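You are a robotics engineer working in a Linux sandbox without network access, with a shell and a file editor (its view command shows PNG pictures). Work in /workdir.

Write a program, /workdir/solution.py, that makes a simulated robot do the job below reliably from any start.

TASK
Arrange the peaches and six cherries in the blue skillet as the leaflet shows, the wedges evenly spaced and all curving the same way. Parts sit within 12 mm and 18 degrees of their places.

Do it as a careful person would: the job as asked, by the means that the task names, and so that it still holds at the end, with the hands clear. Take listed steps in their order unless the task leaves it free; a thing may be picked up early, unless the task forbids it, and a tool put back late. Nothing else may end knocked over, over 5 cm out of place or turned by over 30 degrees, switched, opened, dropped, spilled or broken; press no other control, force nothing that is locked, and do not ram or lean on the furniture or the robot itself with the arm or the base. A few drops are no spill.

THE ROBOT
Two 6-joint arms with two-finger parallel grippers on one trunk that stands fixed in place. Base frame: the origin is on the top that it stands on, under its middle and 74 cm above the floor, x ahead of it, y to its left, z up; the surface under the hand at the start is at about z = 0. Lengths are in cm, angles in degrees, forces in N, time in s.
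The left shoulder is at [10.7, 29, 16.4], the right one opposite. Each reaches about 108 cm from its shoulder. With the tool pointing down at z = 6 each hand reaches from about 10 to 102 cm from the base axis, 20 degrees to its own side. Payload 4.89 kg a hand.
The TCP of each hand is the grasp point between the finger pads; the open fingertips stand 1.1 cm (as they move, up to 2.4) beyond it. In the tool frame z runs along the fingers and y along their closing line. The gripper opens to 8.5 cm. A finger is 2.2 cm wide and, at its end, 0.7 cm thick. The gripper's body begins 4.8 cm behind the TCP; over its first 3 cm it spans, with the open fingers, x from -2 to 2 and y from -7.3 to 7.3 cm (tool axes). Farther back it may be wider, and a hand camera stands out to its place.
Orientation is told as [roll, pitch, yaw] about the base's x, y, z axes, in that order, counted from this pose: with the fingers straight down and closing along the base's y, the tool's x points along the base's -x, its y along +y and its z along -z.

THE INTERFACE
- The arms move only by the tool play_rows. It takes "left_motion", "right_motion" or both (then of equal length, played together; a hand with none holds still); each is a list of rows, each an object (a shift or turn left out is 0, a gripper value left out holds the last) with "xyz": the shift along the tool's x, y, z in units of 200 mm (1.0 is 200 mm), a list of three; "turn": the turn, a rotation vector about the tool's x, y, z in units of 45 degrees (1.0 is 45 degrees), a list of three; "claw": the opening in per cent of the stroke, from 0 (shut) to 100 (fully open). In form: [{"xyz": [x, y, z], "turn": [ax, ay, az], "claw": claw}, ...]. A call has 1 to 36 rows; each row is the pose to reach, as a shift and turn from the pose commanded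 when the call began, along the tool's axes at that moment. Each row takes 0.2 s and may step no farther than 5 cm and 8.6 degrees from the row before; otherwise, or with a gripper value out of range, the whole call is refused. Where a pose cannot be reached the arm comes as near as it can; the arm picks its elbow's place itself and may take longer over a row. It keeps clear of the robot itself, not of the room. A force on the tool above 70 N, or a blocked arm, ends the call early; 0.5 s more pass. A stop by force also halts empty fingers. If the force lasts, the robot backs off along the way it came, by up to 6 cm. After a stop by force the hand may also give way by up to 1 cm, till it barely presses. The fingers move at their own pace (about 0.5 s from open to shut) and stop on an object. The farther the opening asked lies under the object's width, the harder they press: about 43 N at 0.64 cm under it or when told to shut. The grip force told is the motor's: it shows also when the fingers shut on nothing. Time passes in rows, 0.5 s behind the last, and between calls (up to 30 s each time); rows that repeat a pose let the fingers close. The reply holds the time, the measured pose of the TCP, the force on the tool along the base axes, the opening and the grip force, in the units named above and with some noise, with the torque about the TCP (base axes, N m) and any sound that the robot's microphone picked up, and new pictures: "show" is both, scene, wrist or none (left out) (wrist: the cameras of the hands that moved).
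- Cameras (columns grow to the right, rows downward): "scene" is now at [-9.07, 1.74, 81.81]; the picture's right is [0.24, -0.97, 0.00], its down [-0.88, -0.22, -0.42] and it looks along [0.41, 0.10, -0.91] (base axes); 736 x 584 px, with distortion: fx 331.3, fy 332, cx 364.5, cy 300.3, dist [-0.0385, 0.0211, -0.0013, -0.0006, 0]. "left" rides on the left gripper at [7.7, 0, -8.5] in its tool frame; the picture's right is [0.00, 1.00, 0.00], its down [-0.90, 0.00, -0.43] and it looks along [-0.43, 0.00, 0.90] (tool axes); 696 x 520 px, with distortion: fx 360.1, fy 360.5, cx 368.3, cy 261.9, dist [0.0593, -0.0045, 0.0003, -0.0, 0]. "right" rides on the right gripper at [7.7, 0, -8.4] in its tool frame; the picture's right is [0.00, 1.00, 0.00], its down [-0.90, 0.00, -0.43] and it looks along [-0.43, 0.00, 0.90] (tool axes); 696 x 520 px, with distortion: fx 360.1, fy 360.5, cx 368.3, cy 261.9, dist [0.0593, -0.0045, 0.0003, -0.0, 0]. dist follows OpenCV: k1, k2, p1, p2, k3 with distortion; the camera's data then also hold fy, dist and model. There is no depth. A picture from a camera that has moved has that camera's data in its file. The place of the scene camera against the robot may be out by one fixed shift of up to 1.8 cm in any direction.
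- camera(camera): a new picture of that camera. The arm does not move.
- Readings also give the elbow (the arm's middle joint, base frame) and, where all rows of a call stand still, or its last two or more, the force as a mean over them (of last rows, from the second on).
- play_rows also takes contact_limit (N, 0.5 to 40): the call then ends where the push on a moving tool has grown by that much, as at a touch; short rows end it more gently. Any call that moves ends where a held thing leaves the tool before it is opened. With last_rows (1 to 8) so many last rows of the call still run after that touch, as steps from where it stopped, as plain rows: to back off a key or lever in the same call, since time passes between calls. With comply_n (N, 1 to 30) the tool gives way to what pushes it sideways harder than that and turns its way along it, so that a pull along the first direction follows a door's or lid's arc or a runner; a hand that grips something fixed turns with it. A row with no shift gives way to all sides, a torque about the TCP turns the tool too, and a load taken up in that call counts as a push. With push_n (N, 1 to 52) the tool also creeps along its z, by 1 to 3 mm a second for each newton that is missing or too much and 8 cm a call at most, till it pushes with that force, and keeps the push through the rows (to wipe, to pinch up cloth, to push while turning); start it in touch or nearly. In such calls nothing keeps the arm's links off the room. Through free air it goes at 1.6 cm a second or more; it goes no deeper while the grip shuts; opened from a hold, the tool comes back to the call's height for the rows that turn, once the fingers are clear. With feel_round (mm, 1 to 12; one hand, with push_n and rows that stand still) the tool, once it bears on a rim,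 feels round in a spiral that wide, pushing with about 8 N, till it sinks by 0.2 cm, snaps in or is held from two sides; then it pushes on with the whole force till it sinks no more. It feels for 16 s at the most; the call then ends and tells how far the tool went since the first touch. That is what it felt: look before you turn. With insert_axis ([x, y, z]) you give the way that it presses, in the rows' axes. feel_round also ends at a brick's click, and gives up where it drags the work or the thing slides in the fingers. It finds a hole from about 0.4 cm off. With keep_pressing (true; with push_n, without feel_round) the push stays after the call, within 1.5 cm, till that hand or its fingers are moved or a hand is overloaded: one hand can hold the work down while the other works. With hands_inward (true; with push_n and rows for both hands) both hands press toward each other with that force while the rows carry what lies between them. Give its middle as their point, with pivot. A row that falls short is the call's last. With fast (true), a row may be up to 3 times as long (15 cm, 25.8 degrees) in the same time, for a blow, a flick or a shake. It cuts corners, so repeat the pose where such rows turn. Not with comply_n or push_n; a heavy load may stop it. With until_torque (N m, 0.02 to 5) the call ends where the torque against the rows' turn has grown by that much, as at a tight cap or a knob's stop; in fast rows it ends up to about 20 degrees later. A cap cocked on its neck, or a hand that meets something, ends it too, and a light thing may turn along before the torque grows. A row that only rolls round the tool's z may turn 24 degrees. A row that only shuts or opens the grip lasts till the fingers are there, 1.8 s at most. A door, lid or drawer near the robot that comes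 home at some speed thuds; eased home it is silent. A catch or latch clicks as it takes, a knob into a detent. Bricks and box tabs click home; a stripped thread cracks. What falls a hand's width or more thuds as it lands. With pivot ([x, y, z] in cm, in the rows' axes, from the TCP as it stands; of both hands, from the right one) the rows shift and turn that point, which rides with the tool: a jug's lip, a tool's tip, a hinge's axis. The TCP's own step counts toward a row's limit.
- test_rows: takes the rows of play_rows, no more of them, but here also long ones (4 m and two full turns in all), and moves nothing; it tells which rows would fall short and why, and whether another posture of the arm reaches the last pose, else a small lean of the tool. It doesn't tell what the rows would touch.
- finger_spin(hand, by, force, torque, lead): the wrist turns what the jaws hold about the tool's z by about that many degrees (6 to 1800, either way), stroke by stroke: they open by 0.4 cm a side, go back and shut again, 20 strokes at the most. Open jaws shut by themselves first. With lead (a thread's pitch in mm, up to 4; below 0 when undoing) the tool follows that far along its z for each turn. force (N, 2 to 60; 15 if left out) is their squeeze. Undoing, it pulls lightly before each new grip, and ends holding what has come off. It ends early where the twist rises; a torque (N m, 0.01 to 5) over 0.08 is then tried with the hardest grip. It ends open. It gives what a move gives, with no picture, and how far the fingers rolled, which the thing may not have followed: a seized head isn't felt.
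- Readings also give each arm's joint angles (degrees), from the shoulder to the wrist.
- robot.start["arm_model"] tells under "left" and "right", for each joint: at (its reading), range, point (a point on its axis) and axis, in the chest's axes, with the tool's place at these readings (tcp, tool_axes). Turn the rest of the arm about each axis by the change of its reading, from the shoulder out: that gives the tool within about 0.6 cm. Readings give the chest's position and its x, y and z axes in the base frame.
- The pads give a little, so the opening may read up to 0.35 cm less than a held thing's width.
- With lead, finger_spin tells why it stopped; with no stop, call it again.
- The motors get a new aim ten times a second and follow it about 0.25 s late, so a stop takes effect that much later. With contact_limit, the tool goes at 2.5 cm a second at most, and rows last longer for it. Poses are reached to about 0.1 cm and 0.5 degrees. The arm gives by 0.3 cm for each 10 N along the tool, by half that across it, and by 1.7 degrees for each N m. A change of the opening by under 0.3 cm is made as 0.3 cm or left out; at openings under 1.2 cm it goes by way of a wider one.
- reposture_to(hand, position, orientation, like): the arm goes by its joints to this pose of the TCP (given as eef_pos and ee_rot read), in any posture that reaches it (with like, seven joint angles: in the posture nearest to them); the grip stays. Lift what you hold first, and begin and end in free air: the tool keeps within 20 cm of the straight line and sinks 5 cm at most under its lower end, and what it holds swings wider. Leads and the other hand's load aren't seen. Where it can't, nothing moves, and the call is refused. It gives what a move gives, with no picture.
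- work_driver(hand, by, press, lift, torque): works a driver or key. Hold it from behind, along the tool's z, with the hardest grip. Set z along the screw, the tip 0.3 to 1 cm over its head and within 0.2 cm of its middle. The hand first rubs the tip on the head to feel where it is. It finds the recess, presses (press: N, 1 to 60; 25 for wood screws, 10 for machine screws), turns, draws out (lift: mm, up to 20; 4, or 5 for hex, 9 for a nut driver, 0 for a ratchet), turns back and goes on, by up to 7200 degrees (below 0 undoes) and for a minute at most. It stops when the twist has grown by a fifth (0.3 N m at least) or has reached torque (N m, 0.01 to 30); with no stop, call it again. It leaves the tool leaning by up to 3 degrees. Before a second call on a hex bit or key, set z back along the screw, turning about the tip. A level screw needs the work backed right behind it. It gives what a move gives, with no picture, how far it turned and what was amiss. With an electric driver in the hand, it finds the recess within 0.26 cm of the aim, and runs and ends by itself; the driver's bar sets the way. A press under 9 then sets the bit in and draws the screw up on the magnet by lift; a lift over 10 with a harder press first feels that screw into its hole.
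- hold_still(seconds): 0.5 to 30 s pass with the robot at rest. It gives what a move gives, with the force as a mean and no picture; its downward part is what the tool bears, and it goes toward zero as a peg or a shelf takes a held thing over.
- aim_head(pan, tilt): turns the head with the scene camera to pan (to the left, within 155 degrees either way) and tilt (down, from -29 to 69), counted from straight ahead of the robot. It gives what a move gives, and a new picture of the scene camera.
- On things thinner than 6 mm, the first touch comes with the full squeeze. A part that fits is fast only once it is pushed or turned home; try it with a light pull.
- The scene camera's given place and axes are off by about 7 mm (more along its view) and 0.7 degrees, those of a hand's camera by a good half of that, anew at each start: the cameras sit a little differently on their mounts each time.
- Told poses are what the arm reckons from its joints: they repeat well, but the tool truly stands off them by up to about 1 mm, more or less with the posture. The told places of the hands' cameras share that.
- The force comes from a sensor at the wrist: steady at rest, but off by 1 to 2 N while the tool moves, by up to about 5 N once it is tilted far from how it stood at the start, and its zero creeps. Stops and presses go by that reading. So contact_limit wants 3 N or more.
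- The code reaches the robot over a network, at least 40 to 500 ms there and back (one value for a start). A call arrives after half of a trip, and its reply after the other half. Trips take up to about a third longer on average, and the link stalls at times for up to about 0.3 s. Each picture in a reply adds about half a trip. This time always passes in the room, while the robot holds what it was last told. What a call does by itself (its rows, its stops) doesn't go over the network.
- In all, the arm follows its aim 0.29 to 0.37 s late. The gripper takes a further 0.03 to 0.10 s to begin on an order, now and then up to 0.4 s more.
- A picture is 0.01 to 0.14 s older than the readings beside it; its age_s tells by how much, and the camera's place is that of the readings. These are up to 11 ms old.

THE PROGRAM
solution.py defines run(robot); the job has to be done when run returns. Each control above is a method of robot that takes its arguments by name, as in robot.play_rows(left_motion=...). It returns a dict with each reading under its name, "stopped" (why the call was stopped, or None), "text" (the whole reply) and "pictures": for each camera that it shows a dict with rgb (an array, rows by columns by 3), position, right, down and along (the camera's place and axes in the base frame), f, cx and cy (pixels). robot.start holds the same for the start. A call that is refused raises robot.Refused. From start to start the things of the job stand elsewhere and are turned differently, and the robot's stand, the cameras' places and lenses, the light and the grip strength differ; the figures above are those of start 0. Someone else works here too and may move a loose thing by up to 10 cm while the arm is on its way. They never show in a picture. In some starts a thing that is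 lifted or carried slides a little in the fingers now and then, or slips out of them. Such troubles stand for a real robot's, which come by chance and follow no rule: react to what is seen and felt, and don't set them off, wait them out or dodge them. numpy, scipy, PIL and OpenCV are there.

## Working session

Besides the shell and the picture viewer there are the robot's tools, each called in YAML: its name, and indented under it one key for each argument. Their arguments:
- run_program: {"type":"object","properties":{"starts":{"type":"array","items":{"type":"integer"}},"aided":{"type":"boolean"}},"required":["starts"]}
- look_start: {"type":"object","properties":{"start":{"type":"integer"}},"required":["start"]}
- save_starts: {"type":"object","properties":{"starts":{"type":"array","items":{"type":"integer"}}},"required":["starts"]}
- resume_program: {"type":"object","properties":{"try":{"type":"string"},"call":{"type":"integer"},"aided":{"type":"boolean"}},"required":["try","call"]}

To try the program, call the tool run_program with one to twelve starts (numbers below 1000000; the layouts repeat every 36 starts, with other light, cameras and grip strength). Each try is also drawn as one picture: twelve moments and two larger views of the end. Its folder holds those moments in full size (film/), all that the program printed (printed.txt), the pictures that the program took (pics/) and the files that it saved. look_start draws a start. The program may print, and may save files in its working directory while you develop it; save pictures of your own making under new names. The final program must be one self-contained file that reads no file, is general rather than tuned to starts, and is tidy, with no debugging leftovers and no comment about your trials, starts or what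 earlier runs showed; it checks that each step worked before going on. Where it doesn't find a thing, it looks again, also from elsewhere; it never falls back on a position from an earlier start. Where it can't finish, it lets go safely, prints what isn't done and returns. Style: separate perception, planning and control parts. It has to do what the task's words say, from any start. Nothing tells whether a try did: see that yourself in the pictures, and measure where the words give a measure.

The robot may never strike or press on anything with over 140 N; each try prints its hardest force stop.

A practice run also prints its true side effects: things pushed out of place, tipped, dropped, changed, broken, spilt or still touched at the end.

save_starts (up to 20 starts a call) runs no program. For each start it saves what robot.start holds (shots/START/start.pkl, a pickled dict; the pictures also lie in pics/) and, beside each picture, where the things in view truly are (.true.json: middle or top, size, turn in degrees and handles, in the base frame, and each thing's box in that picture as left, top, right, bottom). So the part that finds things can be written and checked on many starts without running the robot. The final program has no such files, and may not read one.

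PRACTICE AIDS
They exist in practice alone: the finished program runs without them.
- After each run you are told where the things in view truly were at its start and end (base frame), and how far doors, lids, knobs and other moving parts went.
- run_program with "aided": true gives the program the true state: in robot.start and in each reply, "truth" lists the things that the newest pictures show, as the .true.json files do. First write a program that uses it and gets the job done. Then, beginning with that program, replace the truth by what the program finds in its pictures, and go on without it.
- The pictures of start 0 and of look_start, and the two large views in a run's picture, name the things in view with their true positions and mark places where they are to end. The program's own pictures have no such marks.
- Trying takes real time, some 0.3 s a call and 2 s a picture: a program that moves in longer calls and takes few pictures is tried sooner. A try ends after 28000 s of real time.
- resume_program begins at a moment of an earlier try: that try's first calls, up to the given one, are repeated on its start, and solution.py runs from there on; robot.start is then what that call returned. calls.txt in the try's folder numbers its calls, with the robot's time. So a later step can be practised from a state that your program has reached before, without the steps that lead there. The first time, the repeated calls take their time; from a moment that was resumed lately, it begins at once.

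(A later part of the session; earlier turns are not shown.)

run_program:
  starts: [0,15]
  aided: true

```text
start 0: the program ran to its end; ended at 421 s after 288 calls; force stops 0; side effects: pw wedge broken; pw wedge broken; picture: runs/019_start0/film.png
truly, at the start (base frame, cm): peach wedge middle [35.4, 42.4, 1.1], turned -12.0 degrees; peach wedge middle [34.2, 37.0, 1.1], turned -8.0 degrees; peach wedge middle [33.1, 31.6, 1.1], turned -18.0 degrees; peach wedge middle [31.9, 26.2, 1.1], turned -9.0 degrees; peach wedge middle [30.7, 20.9, 1.1], turned -11.0 degrees; peach wedge middle [44.4, 40.4, 1.1], turned -18.0 degrees; peach wedge middle [43.2, 35.0, 1.1], turned -7.0 degrees; peach wedge middle [42.1, 29.6, 1.1], turned -15.0 degrees; peach wedge middle [40.9, 24.3, 1.1], turned -15.0 degrees; peach wedge middle [39.7, 18.9, 1.1], turned -7.0 degrees; peach half middle [14.7, -14.0, 1.7], turned -54.0 degrees; candied cherry middle [16.3, -20.4, 1.3], turned -54.0 degrees; candied cherry middle [18.9, -24.0, 1.3], turned -4.0 degrees; candied cherry middle [21.4, -27.6, 1.3], turned 46.0 degrees; candied cherry middle [20.2, -17.6, 1.3], turned 96.0 degrees; candied cherry middle [22.8, -21.2, 1.3], turned 146.0 degrees
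truly, at the end (base frame, cm): peach wedge middle [37.0, 43.8, 1.1], turned -41.0 degrees; peach wedge middle [34.7, 38.0, 1.1], turned -15.0 degrees; peach wedge middle [33.7, 33.3, 1.1], turned -10.0 degrees; peach wedge middle [32.7, 27.4, 1.1], turned -30.0 degrees; peach wedge middle [31.0, 21.6, 1.1], turned -13.0 degrees; peach wedge middle [44.8, 41.6, 1.1], turned -4.0 degrees; peach wedge middle [43.4, 35.8, 1.1], turned -8.0 degrees; peach wedge middle [42.2, 30.0, 1.1], turned -11.0 degrees; peach wedge middle [41.0, 24.7, 1.1], turned -18.0 degrees; peach wedge middle [39.7, 19.0, 1.1], turned -7.0 degrees; peach half middle [14.7, -14.0, 1.7], turned -54.0 degrees; candied cherry middle [16.3, -20.4, 1.3], turned -54.0 degrees; candied cherry middle [18.9, -24.0, 1.3], turned -4.0 degrees; candied cherry middle [21.4, -27.6, 1.3], turned 46.0 degrees; candied cherry middle [20.2, -17.6, 1.3], turned 96.0 degrees; candied cherry middle [22.8, -21.2, 1.3], turned 146.0 degrees
W0 fl 0.57/1 h 0.09 5.69:5.78/0.4! 5.70:5.78/0.7 5.94:5.97/0.1 5.71:5.78/0.8 up0.0/z1.1/t25 5.65:5.64/1.1 5.99:6.04/0.1 5.63:5.64/0.6 6.01:6.04/0.0 up0.1/z1.1/t25 5.74:5.78/0.1 5.73:5.78/0.1 5.88:5.87/0.1 5.99:5.97/0.0 up0.1/z1.1/t25 5.72:5.71/0.2 5.67:5.71/0.0 5.84:5.84/0.1 5.63:5.64/0.0 up0.1/z1.1/t25
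W1 fl 0.57/4 h -0.03 5.83:5.87/4.0 5.65:5.51/33.6 5.81:5.84/0.3 5.81:5.84/0.7 up0.0/z1.1/t25 5.96:6.01/0.1 5.97:6.01/0.1 5.92:5.91/0.1 5.95:6.01/0.1 up0.2/z1.1/t25 5.66:5.71/1.2 5.74:5.81/0.1 5.99:6.01/0.2 5.65:5.71/1.0 up0.0/z1.1/t25 5.68:5.71/1.4 5.86:5.91/0.0 5.81:5.81/0.2 5.98:6.01/0.0 up0.1/z1.1/t25
W2 fl 0.58/1 h 0.07 5.91:6.01/3.0 5.88:5.97/3.3 5.73:5.68/5.0! 5.65:5.64/0.1 up0.0/z1.1/t25 5.71:5.71/0.0 5.65:5.64/0.0 6.00:6.04/0.1 5.69:5.68/0.0 up0.1/z1.1/t25 5.97:6.01/0.1 5.68:5.71/0.0 5.79:5.84/0.0 5.85:5.84/0.0 up0.1/z1.1/t25 5.84:5.84/0.0 5.64:5.61/0.0 5.70:5.71/0.1 5.77:5.81/0.1 up0.1/z1.1/t25
W3 fl 0.57/1 h 0.05 5.90:6.01/2.2 5.87:6.01/3.9 5.91:5.87/5.3 5.63:5.78/2.0 up0.1/z1.1/t25 5.68:5.48/0.3 5.82:5.87/0.0 5.86:5.91/0.1 5.68:5.71/0.0 up0.1/z1.1/t25 5.68:5.78/0.3 5.89:5.97/0.1 6.01:6.04/0.1 5.77:5.84/0.8 up0.0/z1.1/t25 5.95:5.97/0.1 5.83:5.84/0.0 5.64:5.64/0.1 5.88:5.91/0.1 up0.0/z1.1/t25
W4 fl 0.60/1 h 0.06 5.67:5.12/16.2 5.83:5.84/1.0 5.82:5.91/0.3 5.62:5.71/3.9 up3.7/z3.1/t25 5.67:5.78/2.8 5.64:5.64/0.0! 6.02:6.04/0.0 5.65:5.71/0.0 up0.1/z1.1/t25 5.86:5.87/0.0 5.86:5.87/0.1 5.92:6.01/0.2 5.98:6.01/0.1 up0.1/z1.1/t25 5.89:5.91/0.1 5.93:5.91/0.0 5.70:5.71/0.0 5.66:5.71/0.0 up0.0/z1.1/t25
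W5 fl 0.62/2 h 0.06 5.95:6.01/1.7 5.71:5.87/4.5 5.68:5.78/3.9 5.86:5.91/0.3 up0.1/z1.1/t25 5.88:5.97/3.2 5.77:5.71/2.8! 5.92:5.97/0.1 5.89:5.97/0.1 up0.1/z1.1/t25 5.84:5.87/0.1 5.67:5.68/0.1 5.72:5.78/0.1 5.73:5.78/0.0 up0.0/z1.1/t25 5.98:5.97/0.0 5.91:5.97/0.0 5.95:5.97/0.0 5.66:5.68/0.0 up0.0/z1.1/t25
W6 fl 0.60/1 h 0.08 5.65:5.78/6.5 up0.2/z1.1/t25 5.65:5.84/5.5 up0.1/z1.1/t25 5.65:5.78/4.3 up0.0/z1.1/t25
W7 fl 0.59/4 h 0.08 5.60:5.81/7.0 up0.0/z1.1/t25 5.60:5.78/5.5 up0.0/z1.1/t25 5.60:5.78/5.7 up0.0/z1.1/t25
W8 fl 0.60/2 h 0.16 5.55:5.54/3.7! up0.1/z1.1/t25 5.55:5.71/4.5 up0.1/z1.1/t25 5.55:5.68/6.0 up0.0/z1.1/t25
W9 fl 0.61/2 h 0.25 5.50:5.61/6.2 up0.2/z1.1/t25 5.50:5.68/5.3 up0.0/z1.1/t25 5.50:5.61/5.5 up0.0/z1.1/t25

start 15: the program ran to its end; ended at 364 s after 285 calls; force stops 0; side effects: none; picture: runs/019_start15/film.png
truly, at the start (base frame, cm): peach wedge middle [35.1, 52.9, 1.1], turned -2.0 degrees; peach wedge middle [34.9, 47.4, 1.1], turned 2.0 degrees; peach wedge middle [34.7, 42.0, 1.1], turned -8.0 degrees; peach wedge middle [34.5, 36.5, 1.1], turned 1.0 degrees; peach wedge middle [34.3, 31.0, 1.1], turned -1.0 degrees; peach wedge middle [44.3, 52.6, 1.1], turned -8.0 degrees; peach wedge middle [44.1, 47.1, 1.1], turned 3.0 degrees; peach wedge middle [43.9, 41.6, 1.1], turned -5.0 degrees; peach wedge middle [43.7, 36.1, 1.1], turned -5.0 degrees; peach wedge middle [43.5, 30.6, 1.1], turned 3.0 degrees; peach half middle [18.3, -15.2, 1.7], turned -65.0 degrees; candied cherry middle [18.8, -21.8, 1.3], turned -65.0 degrees; candied cherry middle [20.7, -25.8, 1.3], turned -15.0 degrees; candied cherry middle [22.5, -29.8, 1.3], turned 35.0 degrees; candied cherry middle [23.1, -19.8, 1.3], turned 85.0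 degrees; candied cherry middle [25.0, -23.8, 1.3], turned 135.0 degrees
truly, at the end (base frame, cm): peach wedge middle [35.1, 54.3, 1.1], turned 8.0 degrees; peach wedge middle [35.1, 49.1, 1.1], turned 4.0 degrees; peach wedge middle [35.0, 43.0, 1.1], turned -13.0 degrees; peach wedge middle [34.4, 37.2, 1.1], turned 6.0 degrees; peach wedge middle [33.6, 33.2, 1.1], turned -28.0 degrees; peach wedge middle [44.3, 53.1, 1.1], turned 0.0 degrees; peach wedge middle [44.1, 48.3, 1.1], turned -10.0 degrees; peach wedge middle [44.0, 41.8, 1.1], turned -6.0 degrees; peach wedge middle [43.9, 36.5, 1.1], turned -19.0 degrees; peach wedge middle [43.5, 31.0, 1.1], turned 1.0 degrees; peach half middle [18.3, -15.2, 1.7], turned -65.0 degrees; candied cherry middle [18.8, -21.8, 1.3], turned -65.0 degrees; candied cherry middle [20.7, -25.8, 1.3], turned -15.0 degrees; candied cherry middle [23.1, -19.8, 1.3], turned 85.0 degrees; candied cherry middle [25.0, -23.8, 1.3], turned 135.0 degrees; candied cherry middle [26.9, -27.7, 1.3], turned -175.0 degrees
W0 fl 0.58/0 h 0.02 5.68:5.79/5.1 5.97:6.00/0.0 5.88:5.92/0.0 5.88:5.92/0.5 up0.0/z1.1/t25 5.82:5.92/2.8 5.73:5.76/3.5 5.82:5.92/0.5 5.88:5.92/0.6 up0.1/z1.1/t25 5.82:5.68/0.1 5.62:5.68/0.1 5.70:5.68/0.1 5.88:5.89/0.0 up0.2/z1.1/t25 5.86:5.92/0.1 5.85:5.92/0.0 5.84:5.92/0.1 5.82:5.79/0.0 up0.1/z1.1/t25
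W1 fl 0.60/0 h -0.01 5.78:5.95/2.7 6.01:6.05/0.8 5.89:6.00/1.5 5.87:5.95/3.2 up0.1/z1.1/t25 5.81:5.84/5.3 5.78:5.84/3.8 5.62:5.84/5.1 5.88:5.95/0.1 up0.1/z1.1/t25 5.96:6.00/1.2 5.66:5.92/5.4 5.64:5.84/5.1 5.66:5.89/3.9 up0.1/z1.1/t25 5.95:6.00/1.1 5.73:5.79/0.0 5.84:5.89/0.1 5.72:5.68/0.0 up0.0/z1.1/t25
W2 fl 0.59/1 h -0.01 5.93:6.11/0.0! 5.69:5.73/3.1 5.89:5.89/0.3 5.85:5.89/0.3 up0.1/z1.1/t25 5.75:5.79/1.4 5.85:5.92/0.0 5.93:6.00/0.1 5.97:6.00/0.0 up0.1/z1.1/t25 5.76:5.79/2.0 5.97:5.95/0.0 5.87:5.89/0.8 5.67:5.79/3.1 up0.0/z1.1/t25 5.71:5.79/2.4 5.72:5.79/1.4 5.86:5.92/0.1 5.76:5.84/0.4 up0.0/z1.1/t25
W3 fl 0.55/3 h -0.10 5.91:5.95/3.5 5.94:6.05/2.7 5.66:5.89/6.0 5.76:5.89/3.8 up4.6/z2.9/t25 5.72:5.89/3.2 5.80:5.92/4.9 5.77:5.76/4.4 5.67:5.76/0.9 up0.1/z1.1/t25 5.78:5.89/3.9 5.75:5.89/3.3 5.74:5.92/3.5 5.92:5.95/2.7 up3.2/z3.1/t25 5.71:5.92/4.9 5.82:5.84/1.5 5.99:6.05/0.0 5.64:5.76/3.4 up0.1/z1.1/t25
W4 fl 0.69/0 h -0.15 5.97:6.00/1.3 5.82:5.92/3.3 5.83:5.89/3.9 5.74:5.92/4.7 up0.0/z1.1/t25 5.74:5.89/3.6 5.88:5.84/3.6 6.00:6.05/0.1 5.77:5.89/3.1 up0.1/z1.1/t25 5.73:5.89/2.1 5.91:5.95/0.5 5.83:5.89/1.2 5.62:5.68/5.4 up0.0/z1.1/t25 5.70:5.76/0.0 5.85:5.84/0.0 5.75:5.73/0.2 5.73:5.73/0.0 up0.0/z1.1/t25
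W5 fl 0.56/1 h 0.05 5.95:6.05/2.3 6.00:6.05/1.3 5.88:5.92/5.3 5.66:5.89/4.0 up4.3/z3.1/t25 5.87:5.95/2.1 5.81:5.95/3.8 5.86:5.95/2.5 5.93:6.00/1.5 up1.0/z3.0/t25 5.90:5.95/2.0 5.90:5.92/2.5 5.94:5.89/7.5 5.99:6.08/0.8 up0.0/z1.1/t25 5.64:5.89/4.9 5.63:5.76/3.4 5.78:5.84/1.1 5.68:5.79/2.2 up0.0/z1.1/t25
W6 fl 0.59/1 h 0.11 5.65:5.63/0.1! up0.1/z1.1/t25 5.65:5.63/0.1 up0.0/z1.1/t25 5.65:5.63/0.0 up0.1/z1.1/t25
W7 fl 0.58/0 h 0.12 5.60:5.84/3.8 up0.1/z1.1/t25 5.60:5.79/4.5 up0.1/z1.1/t25 5.60:5.84/3.9 up0.2/z1.1/t25
W8 fl 0.61/1 h 0.20 5.55:5.73/4.3 up0.0/z1.1/t25 5.55:5.73/3.9 up0.0/z1.1/t25 5.55:5.68/2.3 up0.1/z1.1/t25
W9 fl 0.58/1 h 0.23 5.50:5.63/2.6! up0.1/z1.1/t25 5.50:5.68/5.2 up0.0/z1.1/t25 5.50:5.63/4.0 up0.0/z1.1/t25
```

```bash
cd /workdir; for s in 0 15; do cat runs/019_start$s/printed.txt | head -4; done
```

```text
W0 fl 0.57/1 h 0.09 5.69:5.78/0.4! 5.70:5.78/0.7 5.94:5.97/0.1 5.71:5.78/0.8 up0.0/z1.1/t25 5.65:5.64/1.1 5.99:6.04/0.1 5.63:5.64/0.6 6.01:6.04/0.0 up0.1/z1.1/t25 5.74:5.78/0.1 5.73:5.78/0.1 5.88:5.87/0.1 5.99:5.97/0.0 up0.1/z1.1/t25 5.72:5.71/0.2 5.67:5.71/0.0 5.84:5.84/0.1 5.63:5.64/0.0 up0.1/z1.1/t25
W1 fl 0.57/4 h -0.03 5.83:5.87/4.0 5.65:5.51/33.6 5.81:5.84/0.3 5.81:5.84/0.7 up0.0/z1.1/t25 5.96:6.01/0.1 5.97:6.01/0.1 5.92:5.91/0.1 5.95:6.01/0.1 up0.2/z1.1/t25 5.66:5.71/1.2 5.74:5.81/0.1 5.99:6.01/0.2 5.65:5.71/1.0 up0.0/z1.1/t25 5.68:5.71/1.4 5.86:5.91/0.0 5.81:5.81/0.2 5.98:6.01/0.0 up0.1/z1.1/t25
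W2 fl 0.58/1 h 0.07 5.91:6.01/3.0 5.88:5.97/3.3 5.73:5.68/5.0! 5.65:5.64/0.1 up0.0/z1.1/t25 5.71:5.71/0.0 5.65:5.64/0.0 6.00:6.04/0.1 5.69:5.68/0.0 up0.1/z1.1/t25 5.97:6.01/0.1 5.68:5.71/0.0 5.79:5.84/0.0 5.85:5.84/0.0 up0.1/z1.1/t25 5.84:5.84/0.0 5.64:5.61/0.0 5.70:5.71/0.1 5.77:5.81/0.1 up0.1/z1.1/t25
W3 fl 0.57/1 h 0.05 5.90:6.01/2.2 5.87:6.01/3.9 5.91:5.87/5.3 5.63:5.78/2.0 up0.1/z1.1/t25 5.68:5.48/0.3 5.82:5.87/0.0 5.86:5.91/0.1 5.68:5.71/0.0 up0.1/z1.1/t25 5.68:5.78/0.3 5.89:5.97/0.1 6.01:6.04/0.1 5.77:5.84/0.8 up0.0/z1.1/t25 5.95:5.97/0.1 5.83:5.84/0.0 5.64:5.64/0.1 5.88:5.91/0.1 up0.0/z1.1/t25
W0 fl 0.58/0 h 0.02 5.68:5.79/5.1 5.97:6.00/0.0 5.88:5.92/0.0 5.88:5.92/0.5 up0.0/z1.1/t25 5.82:5.92/2.8 5.73:5.76/3.5 5.82:5.92/0.5 5.88:5.92/0.6 up0.1/z1.1/t25 5.82:5.68/0.1 5.62:5.68/0.1 5.70:5.68/0.1 5.88:5.89/0.0 up0.2/z1.1/t25 5.86:5.92/0.1 5.85:5.92/0.0 5.84:5.92/0.1 5.82:5.79/0.0 up0.1/z1.1/t25
W1 fl 0.60/0 h -0.01 5.78:5.95/2.7 6.01:6.05/0.8 5.89:6.00/1.5 5.87:5.95/3.2 up0.1/z1.1/t25 5.81:5.84/5.3 5.78:5.84/3.8 5.62:5.84/5.1 5.88:5.95/0.1 up0.1/z1.1/t25 5.96:6.00/1.2 5.66:5.92/5.4 5.64:5.84/5.1 5.66:5.89/3.9 up0.1/z1.1/t25 5.95:6.00/1.1 5.73:5.79/0.0 5.84:5.89/0.1 5.72:5.68/0.0 up0.0/z1.1/t25
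W2 fl 0.59/1 h -0.01 5.93:6.11/0.0! 5.69:5.73/3.1 5.89:5.89/0.3 5.85:5.89/0.3 up0.1/z1.1/t25 5.75:5.79/1.4 5.85:5.92/0.0 5.93:6.00/0.1 5.97:6.00/0.0 up0.1/z1.1/t25 5.76:5.79/2.0 5.97:5.95/0.0 5.87:5.89/0.8 5.67:5.79/3.1 up0.0/z1.1/t25 5.71:5.79/2.4 5.72:5.79/1.4 5.86:5.92/0.1 5.76:5.84/0.4 up0.0/z1.1/t25
W3 fl 0.55/3 h -0.10 5.91:5.95/3.5 5.94:6.05/2.7 5.66:5.89/6.0 5.76:5.89/3.8 up4.6/z2.9/t25 5.72:5.89/3.2 5.80:5.92/4.9 5.77:5.76/4.4 5.67:5.76/0.9 up0.1/z1.1/t25 5.78:5.89/3.9 5.75:5.89/3.3 5.74:5.92/3.5 5.92:5.95/2.7 up3.2/z3.1/t25 5.71:5.92/4.9 5.82:5.84/1.5 5.99:6.05/0.0 5.64:5.76/3.4 up0.1/z1.1/t25
```

```bash
cd /workdir && ls && ls dev tmp runs | head -120 && cat dev/base2.py && cat tmp/kin.py && cat tmp/geo.py
```

```text
dev
pics
runs
shots
solution.py
start0
tmp
dev:
base.py
base2.py
e1.py
e10.py
e11.py
e12.py
e13.py
e14.py
e15.py
e16.py
e2.py
e3.py
e4.py
e5.py
e6.py
e7.py
e8.py
e9.py

runs:
002_start1
004_start0
005_start0
006_start0
007_start0
007_start3
007_start4
008_start4
009_start0
009_start13
010_start0
010_start13
010_start15
011_start0
011_start15
012_start0
013_start0
014_start0
014_start15
015_start0
015_start13
015_start15
015_start26
016_start0
016_start15
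017_start0
018_start15
019_start0
019_start15

tmp:
a.png
b.png
geo.py
kin.py
leaf.py
m_left_0.png
m_left_1.png
m_left_2.png
m_right_0.png
m_right_1.png
m_right_2.png
m_scene_0.png
m_scene_1.png
m_scene_2.png
m_scene_3.png
m_scene_4.png
m_scene_5.png
montage.py
o_0.png
o_1.png
import math, pickle, json
import numpy as np, cv2
from scipy.spatial.transform import Rotation as Rot
R0 = np.diag([-1.0, 1.0, -1.0])
UP=np.array([0,0,1.])
def rot_of(rpy): return Rot.from_euler('xyz', rpy, degrees=True).as_matrix() @ R0
def rv(a,deg): return Rot.from_rotvec(np.array(a,float)*deg,degrees=True).as_matrix()
def tip(gap): return 2.4 - 5.715*(1-math.sqrt(1-((gap/2-0.5)/5.715)**2))
def near(r, p, name=''):
    t = min([t for t in r['truth'] if name in t['name']], key=lambda t: np.linalg.norm(np.array(t['centre'][:2])-p[:2]))
    return [t[k] for k in ('name','centre','size','yaw','tilt')]
LOG=[]
class Arm:
    def __init__(self, robot, side):
        self.robot, self.side = robot, side
        self.take(robot.start)
    def take(self, r):
        s = self.side; self.r = r
        self.p = np.array(r[s+'_eef_pos'], float); self.R = rot_of(r[s+'_ee_rot'])
        self.gap = r[s+'_finger_gap']; self.grip = r[s+'_gripper_force']; self.F = np.array(r[s+'_wrist_force']); self.q=r[s+'_joint angles']
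        return r
    def row(self, p, R, gap=None):
        r = {'xyz': (self.R.T @ (p - self.p)/20).tolist(), 'turn': (Rot.from_matrix(self.R.T @ R).as_rotvec(degrees=True)/45).tolist()}
        if gap is not None: r['claw'] = float(np.clip(gap/8.5*100, 0, 100))
        return r
    def go(self, *way, step=4.0, gap=None, **kw):
        poses=[]; p0,R0_=self.p,self.R
        for w in way:
            p,R=np.array(w[0],float),w[1]; g=w[2] if len(w)>2 else gap
            v=Rot.from_matrix(R0_.T@R).as_rotvec(degrees=True)
            n=max(1,math.ceil(np.linalg.norm(p-p0)/step),math.ceil(np.linalg.norm(v)/8))
            poses+=[(p0+(p-p0)*k/n,R0_@Rot.from_rotvec(v*k/n,degrees=True).as_matrix(),g) for k in range(1,n+1)]
            p0,R0_=p,R
        for i in range(0,len(poses),36):
            r=self.take(self.robot.play_rows(**{self.side+'_motion':[self.row(*x) for x in poses[i:i+36]]},**kw))
            if r['stopped']: break
        return r
    def claw(self,*gaps):
        return self.take(self.robot.play_rows(**{self.side+'_motion':[{'claw':g/8.5*100} for g in gaps]}))
    def shot(self, tag):
        r = self.robot.camera(camera=self.side); LOG.append((tag, self.side, r, self.r)); return r
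    def touch(self,z0):
        r=self.go(([self.p[0],self.p[1],z0-0.35],self.R),step=0.1,contact_limit=3)
        return self.p[2]-tip(self.gap) if r['stopped'] else None
def dump(): pickle.dump(LOG, open('log.pkl', 'wb'))
import numpy as np, pickle, json, glob
from scipy.spatial.transform import Rotation as Rot
R0=np.diag([-1.,1,-1])
def rot_of(rpy): return Rot.from_euler('xyz',rpy,degrees=True).as_matrix()@R0
def axrot(a,t):
    K=np.array([[0,-a[2],a[1]],[a[2],0,-a[0]],[-a[1],a[0],0]])
    return np.eye(3)+np.sin(t)*K+(1-np.cos(t))*K@K
class Kin:
    J=[0,1,3,4,5,6]
    def __init__(s,start,side):
        m=start['arm_model'][side]; c=np.array(start['chest position'])
        s.q0=np.array(m['at'])[s.J]; s.P=np.array(m['point'])[s.J]+c; s.A=np.array(m['axis'])[s.J]; s.A/=np.linalg.norm(s.A,axis=1)[:,None]
        s.tcp=np.array(m['tcp'])+c; s.R=np.array(m['tool_axes']).T; s.range=np.array(m['range'])[s.J]
    def fk(s,q):
        R=np.eye(3); t=np.zeros(3); P=[];A=[]
        for i in range(6):
            p=R@s.P[i]+t; a=R@s.A[i]; P.append(p); A.append(a)
            Q=axrot(a,np.radians(q[i]-s.q0[i])); R=Q@R; t=Q@(t-p)+p
        return R@s.tcp+t,R@s.R,np.array(P),np.array(A)
    def ik(s,p,R,q):
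        q=np.array(q,float)
        for it in range(60):
            pp,RR,P,A=s.fk(q)
            e=np.r_[p-pp,30*Rot.from_matrix(R@RR.T).as_rotvec()]
            if np.linalg.norm(e)<0.01: return q
            J=np.vstack([np.cross(A,pp-P).T,30*A.T])
            d=np.degrees(np.linalg.solve(J.T@J+0.5*np.eye(6),J.T@e))
            q+=d*min(1,20/np.abs(d).max())
        return None
def things(s):
    T={}
    for f in glob.glob(f'/workdir/shots/{s}/pics/*.true.json'):
        d=json.load(open(f)); d=d if isinstance(d,list) else d.get('things',d)
        for t in d: T[(t['name'],tuple(t.get('centre',t.get('middle'))))]=t
    return list(T.values())
import numpy as np, cv2
def project(p, P):
    P=np.asarray(P,float); d=P-p['position']
    x=d@p['right']; y=d@p['down']; z=d@p['along']
    x=x/z; y=y/z; k1,k2,p1,p2,k3=p['dist']; r2=x*x+y*y
    k=1+k1*r2+k2*r2*r2+k3*r2**3
    xd=x*k+2*p1*x*y+p2*(r2+2*x*x); yd=y*k+p1*(r2+2*y*y)+2*p2*x*y
    return np.stack([p['f']*xd+p['cx'],p['fy']*yd+p['cy']],-1)
def ortho(p,x0,x1,y0,y1,z,res):
    xs=np.arange(x1,x0,-res); ys=np.arange(y1,y0,-res)
    X,Y=np.meshgrid(xs,ys,indexing='ij')
    uv=project(p,np.stack([X,Y,np.full_like(X,z)],-1)).astype(np.float32)
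    return cv2.remap(p['rgb'],uv[...,0],uv[...,1],cv2.INTER_CUBIC)
```

View /workdir/start0/pics/000_scene.png

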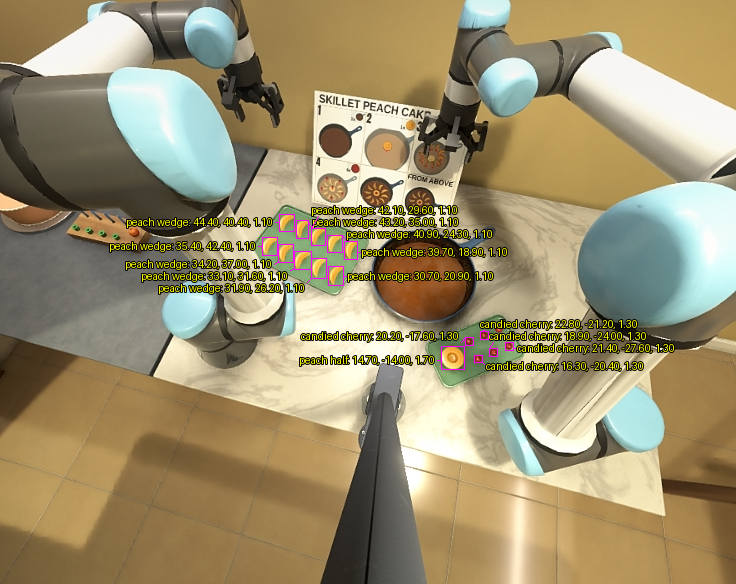

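```bash
cd /workdir && cat dev/base.py && cat dev/e13.py | head -80 && ls runs/004_start0/pics && python -c "
import pickle
L=pickle.load(open('runs/004_start0/log.pkl','rb'))
for t in L: 
    r=t[2]; print(t[0],t[1],list(r['pictures'].keys()),[np.round(p['position'],1) for p in r['pictures'].values()] if (np:=__import__('numpy')) else 0)
"
```

```text
import math, pickle, json
import numpy as np, cv2
from scipy.spatial.transform import Rotation as Rot

R0 = np.diag([-1.0, 1.0, -1.0])
def rot_of(rpy):
    return Rot.from_euler('xyz', rpy, degrees=True).as_matrix() @ R0
def tip(gap):
    return 2.4 - 5.715*(1-math.sqrt(1-((gap/2-0.5)/5.715)**2))
def near(r, p):
    t = min(r['truth'], key=lambda t: np.linalg.norm(np.array(t['centre'][:2])-p[:2]))
    return [t[k] for k in ('name','centre','size','yaw','tilt')]
LOG = []
class Arm:
    def __init__(self, robot, side):
        self.robot, self.side = robot, side
        self.take(robot.start)
        self.cp, self.cR = self.p.copy(), self.R.copy()
    def take(self, r):
        s = self.side
        self.r = r
        self.p = np.array(r[s+'_eef_pos'], float); self.R = rot_of(r[s+'_ee_rot'])
        self.gap = r[s+'_finger_gap']; self.grip = r[s+'_gripper_force']; self.F = r[s+'_wrist_force']
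    def row(self, p, R, gap=None):
        dp = self.cR.T @ (np.array(p, float) - self.cp)
        rv = Rot.from_matrix(self.cR.T @ R).as_rotvec(degrees=True)
        r = {'xyz': (dp/20).tolist(), 'turn': (rv/45).tolist()}
        if gap is not None: r['claw'] = float(np.clip(gap/8.5*100, 0, 100))
        return r
    def play(self, poses, free=False, tag=None, **kw):
        rows = [self.row(*x) for x in poses]
        r = self.robot.play_rows(**{self.side+'_motion': rows}, **kw)
        self.take(r)
        p, R = poses[-1][:2]
        if r['stopped'] and 'held thing left the tool' not in r['stopped'][-30:]:
            self.cp, self.cR = self.p.copy(), self.R.copy()
        else:
            self.cp, self.cR = np.array(p, float), R
            if free:
                self.cp += 0.5*(self.p-self.cp)
                self.cR = self.cR @ Rot.from_rotvec(0.5*Rot.from_matrix(self.cR.T@self.R).as_rotvec()).as_matrix()
        if tag:
            print(self.side[0], tag, 'err', np.round(self.p-p,2), 'gap', self.gap, 'grip', self.grip, 'F', self.F, (r['stopped'] or '')[:90])
        return r
    def move(self, p, rpy=(0,0,0), gap=None, step=4.0, hold=1, **kw):
        R = rpy if np.ndim(rpy)==2 else rot_of(rpy); p = np.array(p, float)
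        rv = Rot.from_matrix(self.cR.T @ R).as_rotvec(degrees=True)
        n = max(1, math.ceil(np.linalg.norm(p-self.cp)/step), math.ceil(np.linalg.norm(rv)/8))
        poses = [(self.cp+(p-self.cp)*k/n, self.cR@Rot.from_rotvec(rv*k/n, degrees=True).as_matrix(), gap) for k in range(1,n+1)]
        return self.play(poses+[poses[-1]]*hold, **kw)
    def shot(self, tag):
        r = self.robot.camera(camera=self.side)
        LOG.append((tag, self.side, r))
        return r
def dump():
    pickle.dump(LOG, open('log.pkl', 'wb'))

def rv(a,deg): return Rot.from_rotvec(np.array(a,float)*deg,degrees=True).as_matrix()
def wedge_grasp(c,yaw,phi,theta,mode,h,m,g,off=0.35,floor=0.5):
    R=rot_of((phi,0,0))
    ax=R[:,1] if mode=='A' else np.array([0,math.sin(math.radians(50)),-math.cos(math.radians(50))])
    R=rv(ax,theta)@R
    low=-np.sign(R[2,0]) if abs(theta)>0.1 else 0
    t=tip(g)
    zmin=min((R@[x,g/2+0.7,t])[2] for x in (-1.1,1.1))
    ref=R@[low*(1.1-m),0,t]
    p=np.array([-ref[0],off-ref[1],floor+h-zmin])
    Z=rv([0,0,1],yaw)
    return Z@p+[c[0],c[1],0],Z@R
def run(robot):
    rng=np.random.default_rng(int(robot.start['left_eef_pos'][0]*100))
    L = Arm(robot,'left'); A=Arm(robot,'right')
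    A.move(A.p+[0,0,8],free=True); A.move([45,-55,35],free=True)
    L.move(L.p+[0,0,8],free=True,gap=0); shut=L.grip; L.move([36,28,22],free=True,gap=3.0); r=L.shot('x')
    W=[t for t in robot.start['truth'] if t['name']=='peach wedge']
    W.sort(key=lambda t:t['centre'][0])
    cases=[(th,mode,m) for th in (10,20,30) for mode,m in (('A',0.2),('B',0.3),('B',0.7))]
    for t,(th,mode,m) in zip(W[:5]+W[:4],cases):
        n=near(L.r,np.array(t['centre'])); c=np.array(n[1]); y=n[3]
        out=[]
        for k in range(3):
            phi=-27; h=0.12
            g=1.27-(m*math.sin(math.radians(th))*0.6)
            yy=y+rng.normal(0,1.5); cc=c+rng.normal(0,0.08,3)
            def G(g): return wedge_grasp(cc,yy,phi,th,mode,h,m,g)
            R=G(3)[1]; tcp=lambda g:G(g)[0]
            L.move(tcp(3.0)+[0,0,2.8],R,gap=3.0,free=True)
            if k==0: L.shot('x')
            p=tcp(1.55)
            L.play([(tcp(3)+[0,0,1],R),(tcp(3),R),(tcp(3),R,2.3),(tcp(2.3),R,2.3),(tcp(1.9),R,1.9),(p,R,1.9),(p,R,1.9)])
            r=L.play([(p,R,g)]); a='%.2f %.2f/%.1f/%.1f'%(g,L.gap,L.grip,L.F[2])
            r=L.play([(p+[0,0,0.5],R),(p+[0,0,1.5],R),(p+[0,0,3],R),(p+[0,0,3],R)])
            if not r['stopped']: r=L.play([(p+[3,0,3],R),(p+[-1,0,3],R),(p+[0,-3,3],R),(p+[0,0,3],R),(p+[0,0,3],R)])
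            n=near(r,c); a+=' up %.2f/%.1f z%.1f dy%.0f t%d'%(L.gap,L.grip,n[1][2],n[3]-yy,n[4])
            if r['stopped']: L.play([(p+[0,0,1],R,2.6)]*2)
            else: L.play([(p+[0,0,1],R),(p+[0,0,0.1],R),(p+[0,0,0.1],R),(p+[0,0,0.1],R,2.6)])
            r=L.play([(tcp(2.6)+[0,0,0.2],R,2.6),(tcp(2.6)+[0,0,1],R),(tcp(2.6)+[0,0,2.8],R)])
            n=near(r,c); out.append(a+' end %d'%n[4]); c=np.array(n[1]); y=n[3]
        print('W',th,mode,m,' | '.join(out))
    L.move([36,20,22],free=True); L.move([28,-10,22],(0,0,-70),free=True); L.move([24,-20,22],(0,0,-70),free=True); T=L.shot('x')['truth']
    C=[t for t in T if t['name']=='candied cherry']; H=[t for t in T if t['name']=='peach half'][0]
    for t,w,h,overs in [(H,5.6,1.3,(0.25,0.3,0.4,0.5))]+[(c,1.9,0.25,o) for c,o in zip(C,((0.25,0.25),(0.3,0.35),(0.45,0.45),(0.7,0.7),(0.15,0.15,0.15,0.12,0.12)))]:
        out=[]; c=np.array(t['centre'])
        for o in overs:
            p=np.array([c[0],c[1],0.5+h+tip(w)]); R=rot_of((0,0,-70))
            L.move([c[0],c[1],8],R,gap=w+1.2,free=True)
            L.play([(p+[0,0,2],R),(p,R),(p,R,w+0.4),(p,R)])
            L.play([(p,R,w-o)]); a='%.2f %.2f/%.1f'%(w-o,L.gap,L.grip)
            r=L.move(p+[0,0,3],R,step=1); n=near(r,c); a+=' up %.2f/%.1f z%.1f t%d'%(L.gap,L.grip,n[1][2],n[4])
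            L.play([(p+[0,0,1],R),(p+[0,0,0.1],R),(p+[0,0,0.1],R),(p+[0,0,0.1],R,w+1)]); r=L.move(p+[0,0,4],R); n=near(r,c); c=np.array(n[1])
            out.append(a+' end %s %d'%(n[2],n[4]))
        print(t['name'][-6:],' | '.join(out))
000_left.json
000_left.png
000_right.json
000_right.png
000_scene.json
000_scene.png
006_right.json
006_right.png
008_right.json
008_right.png
011_right.json
011_right.png
013_right.json
013_right.png
015_right.json
015_right.png
018_right.json
018_right.png
020_right.json
020_right.png
023_right.json
023_right.png
025_right.json
025_right.png
027_left.json
027_left.png
030_left.json
030_left.png
032_left.json
032_left.png
036_left.json
036_left.png
039_scene.json
039_scene.png
skillet_hi right ['right'] [array([27.3, -2.9, 40.5])]
skillet_top right ['right'] [array([34.7, -2.9, 39. ])]
leaf1 right ['right'] [array([31.9,  2. , 25.4])]
leaf2 right ['right'] [array([37.1,  2.1, 18.5])]
leaf3 right ['right'] [array([39.1,  2.1, 15.5])]
leaf4 right ['right'] [array([39.1, 15.1, 15.5])]
leaf_all right ['right'] [array([28.8, 12. , 24.6])]
cher_hi right ['right'] [array([ 14.4, -19.9,  28.5])]
cher_lo right ['right'] [array([ 10.3, -17.9,  16.5])]
wedge_hi left ['left'] [array([28.4, 31. , 28.4])]
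wedge_lo left ['left'] [array([28.3, 31. , 16.4])]
wedge_lo90 left ['left'] [array([36. , 23.3, 14.4])]
wedge_lo-90 left ['left'] [array([36. , 38.6, 14.4])]
scene scene ['scene'] [array([-9.1,  1.7, 81.8])]
```

```bash
cd /workdir && python -c "
import cv2,numpy as np
f=lambda n:cv2.imread('runs/004_start0/pics/'+n+'.png')
a=np.vstack([np.hstack([f('006_right'),f('018_right')]),np.hstack([f('025_right'),f('030_left')])])
cv2.imwrite('tmp/a.png',a)"
```

```text
(no output)
```

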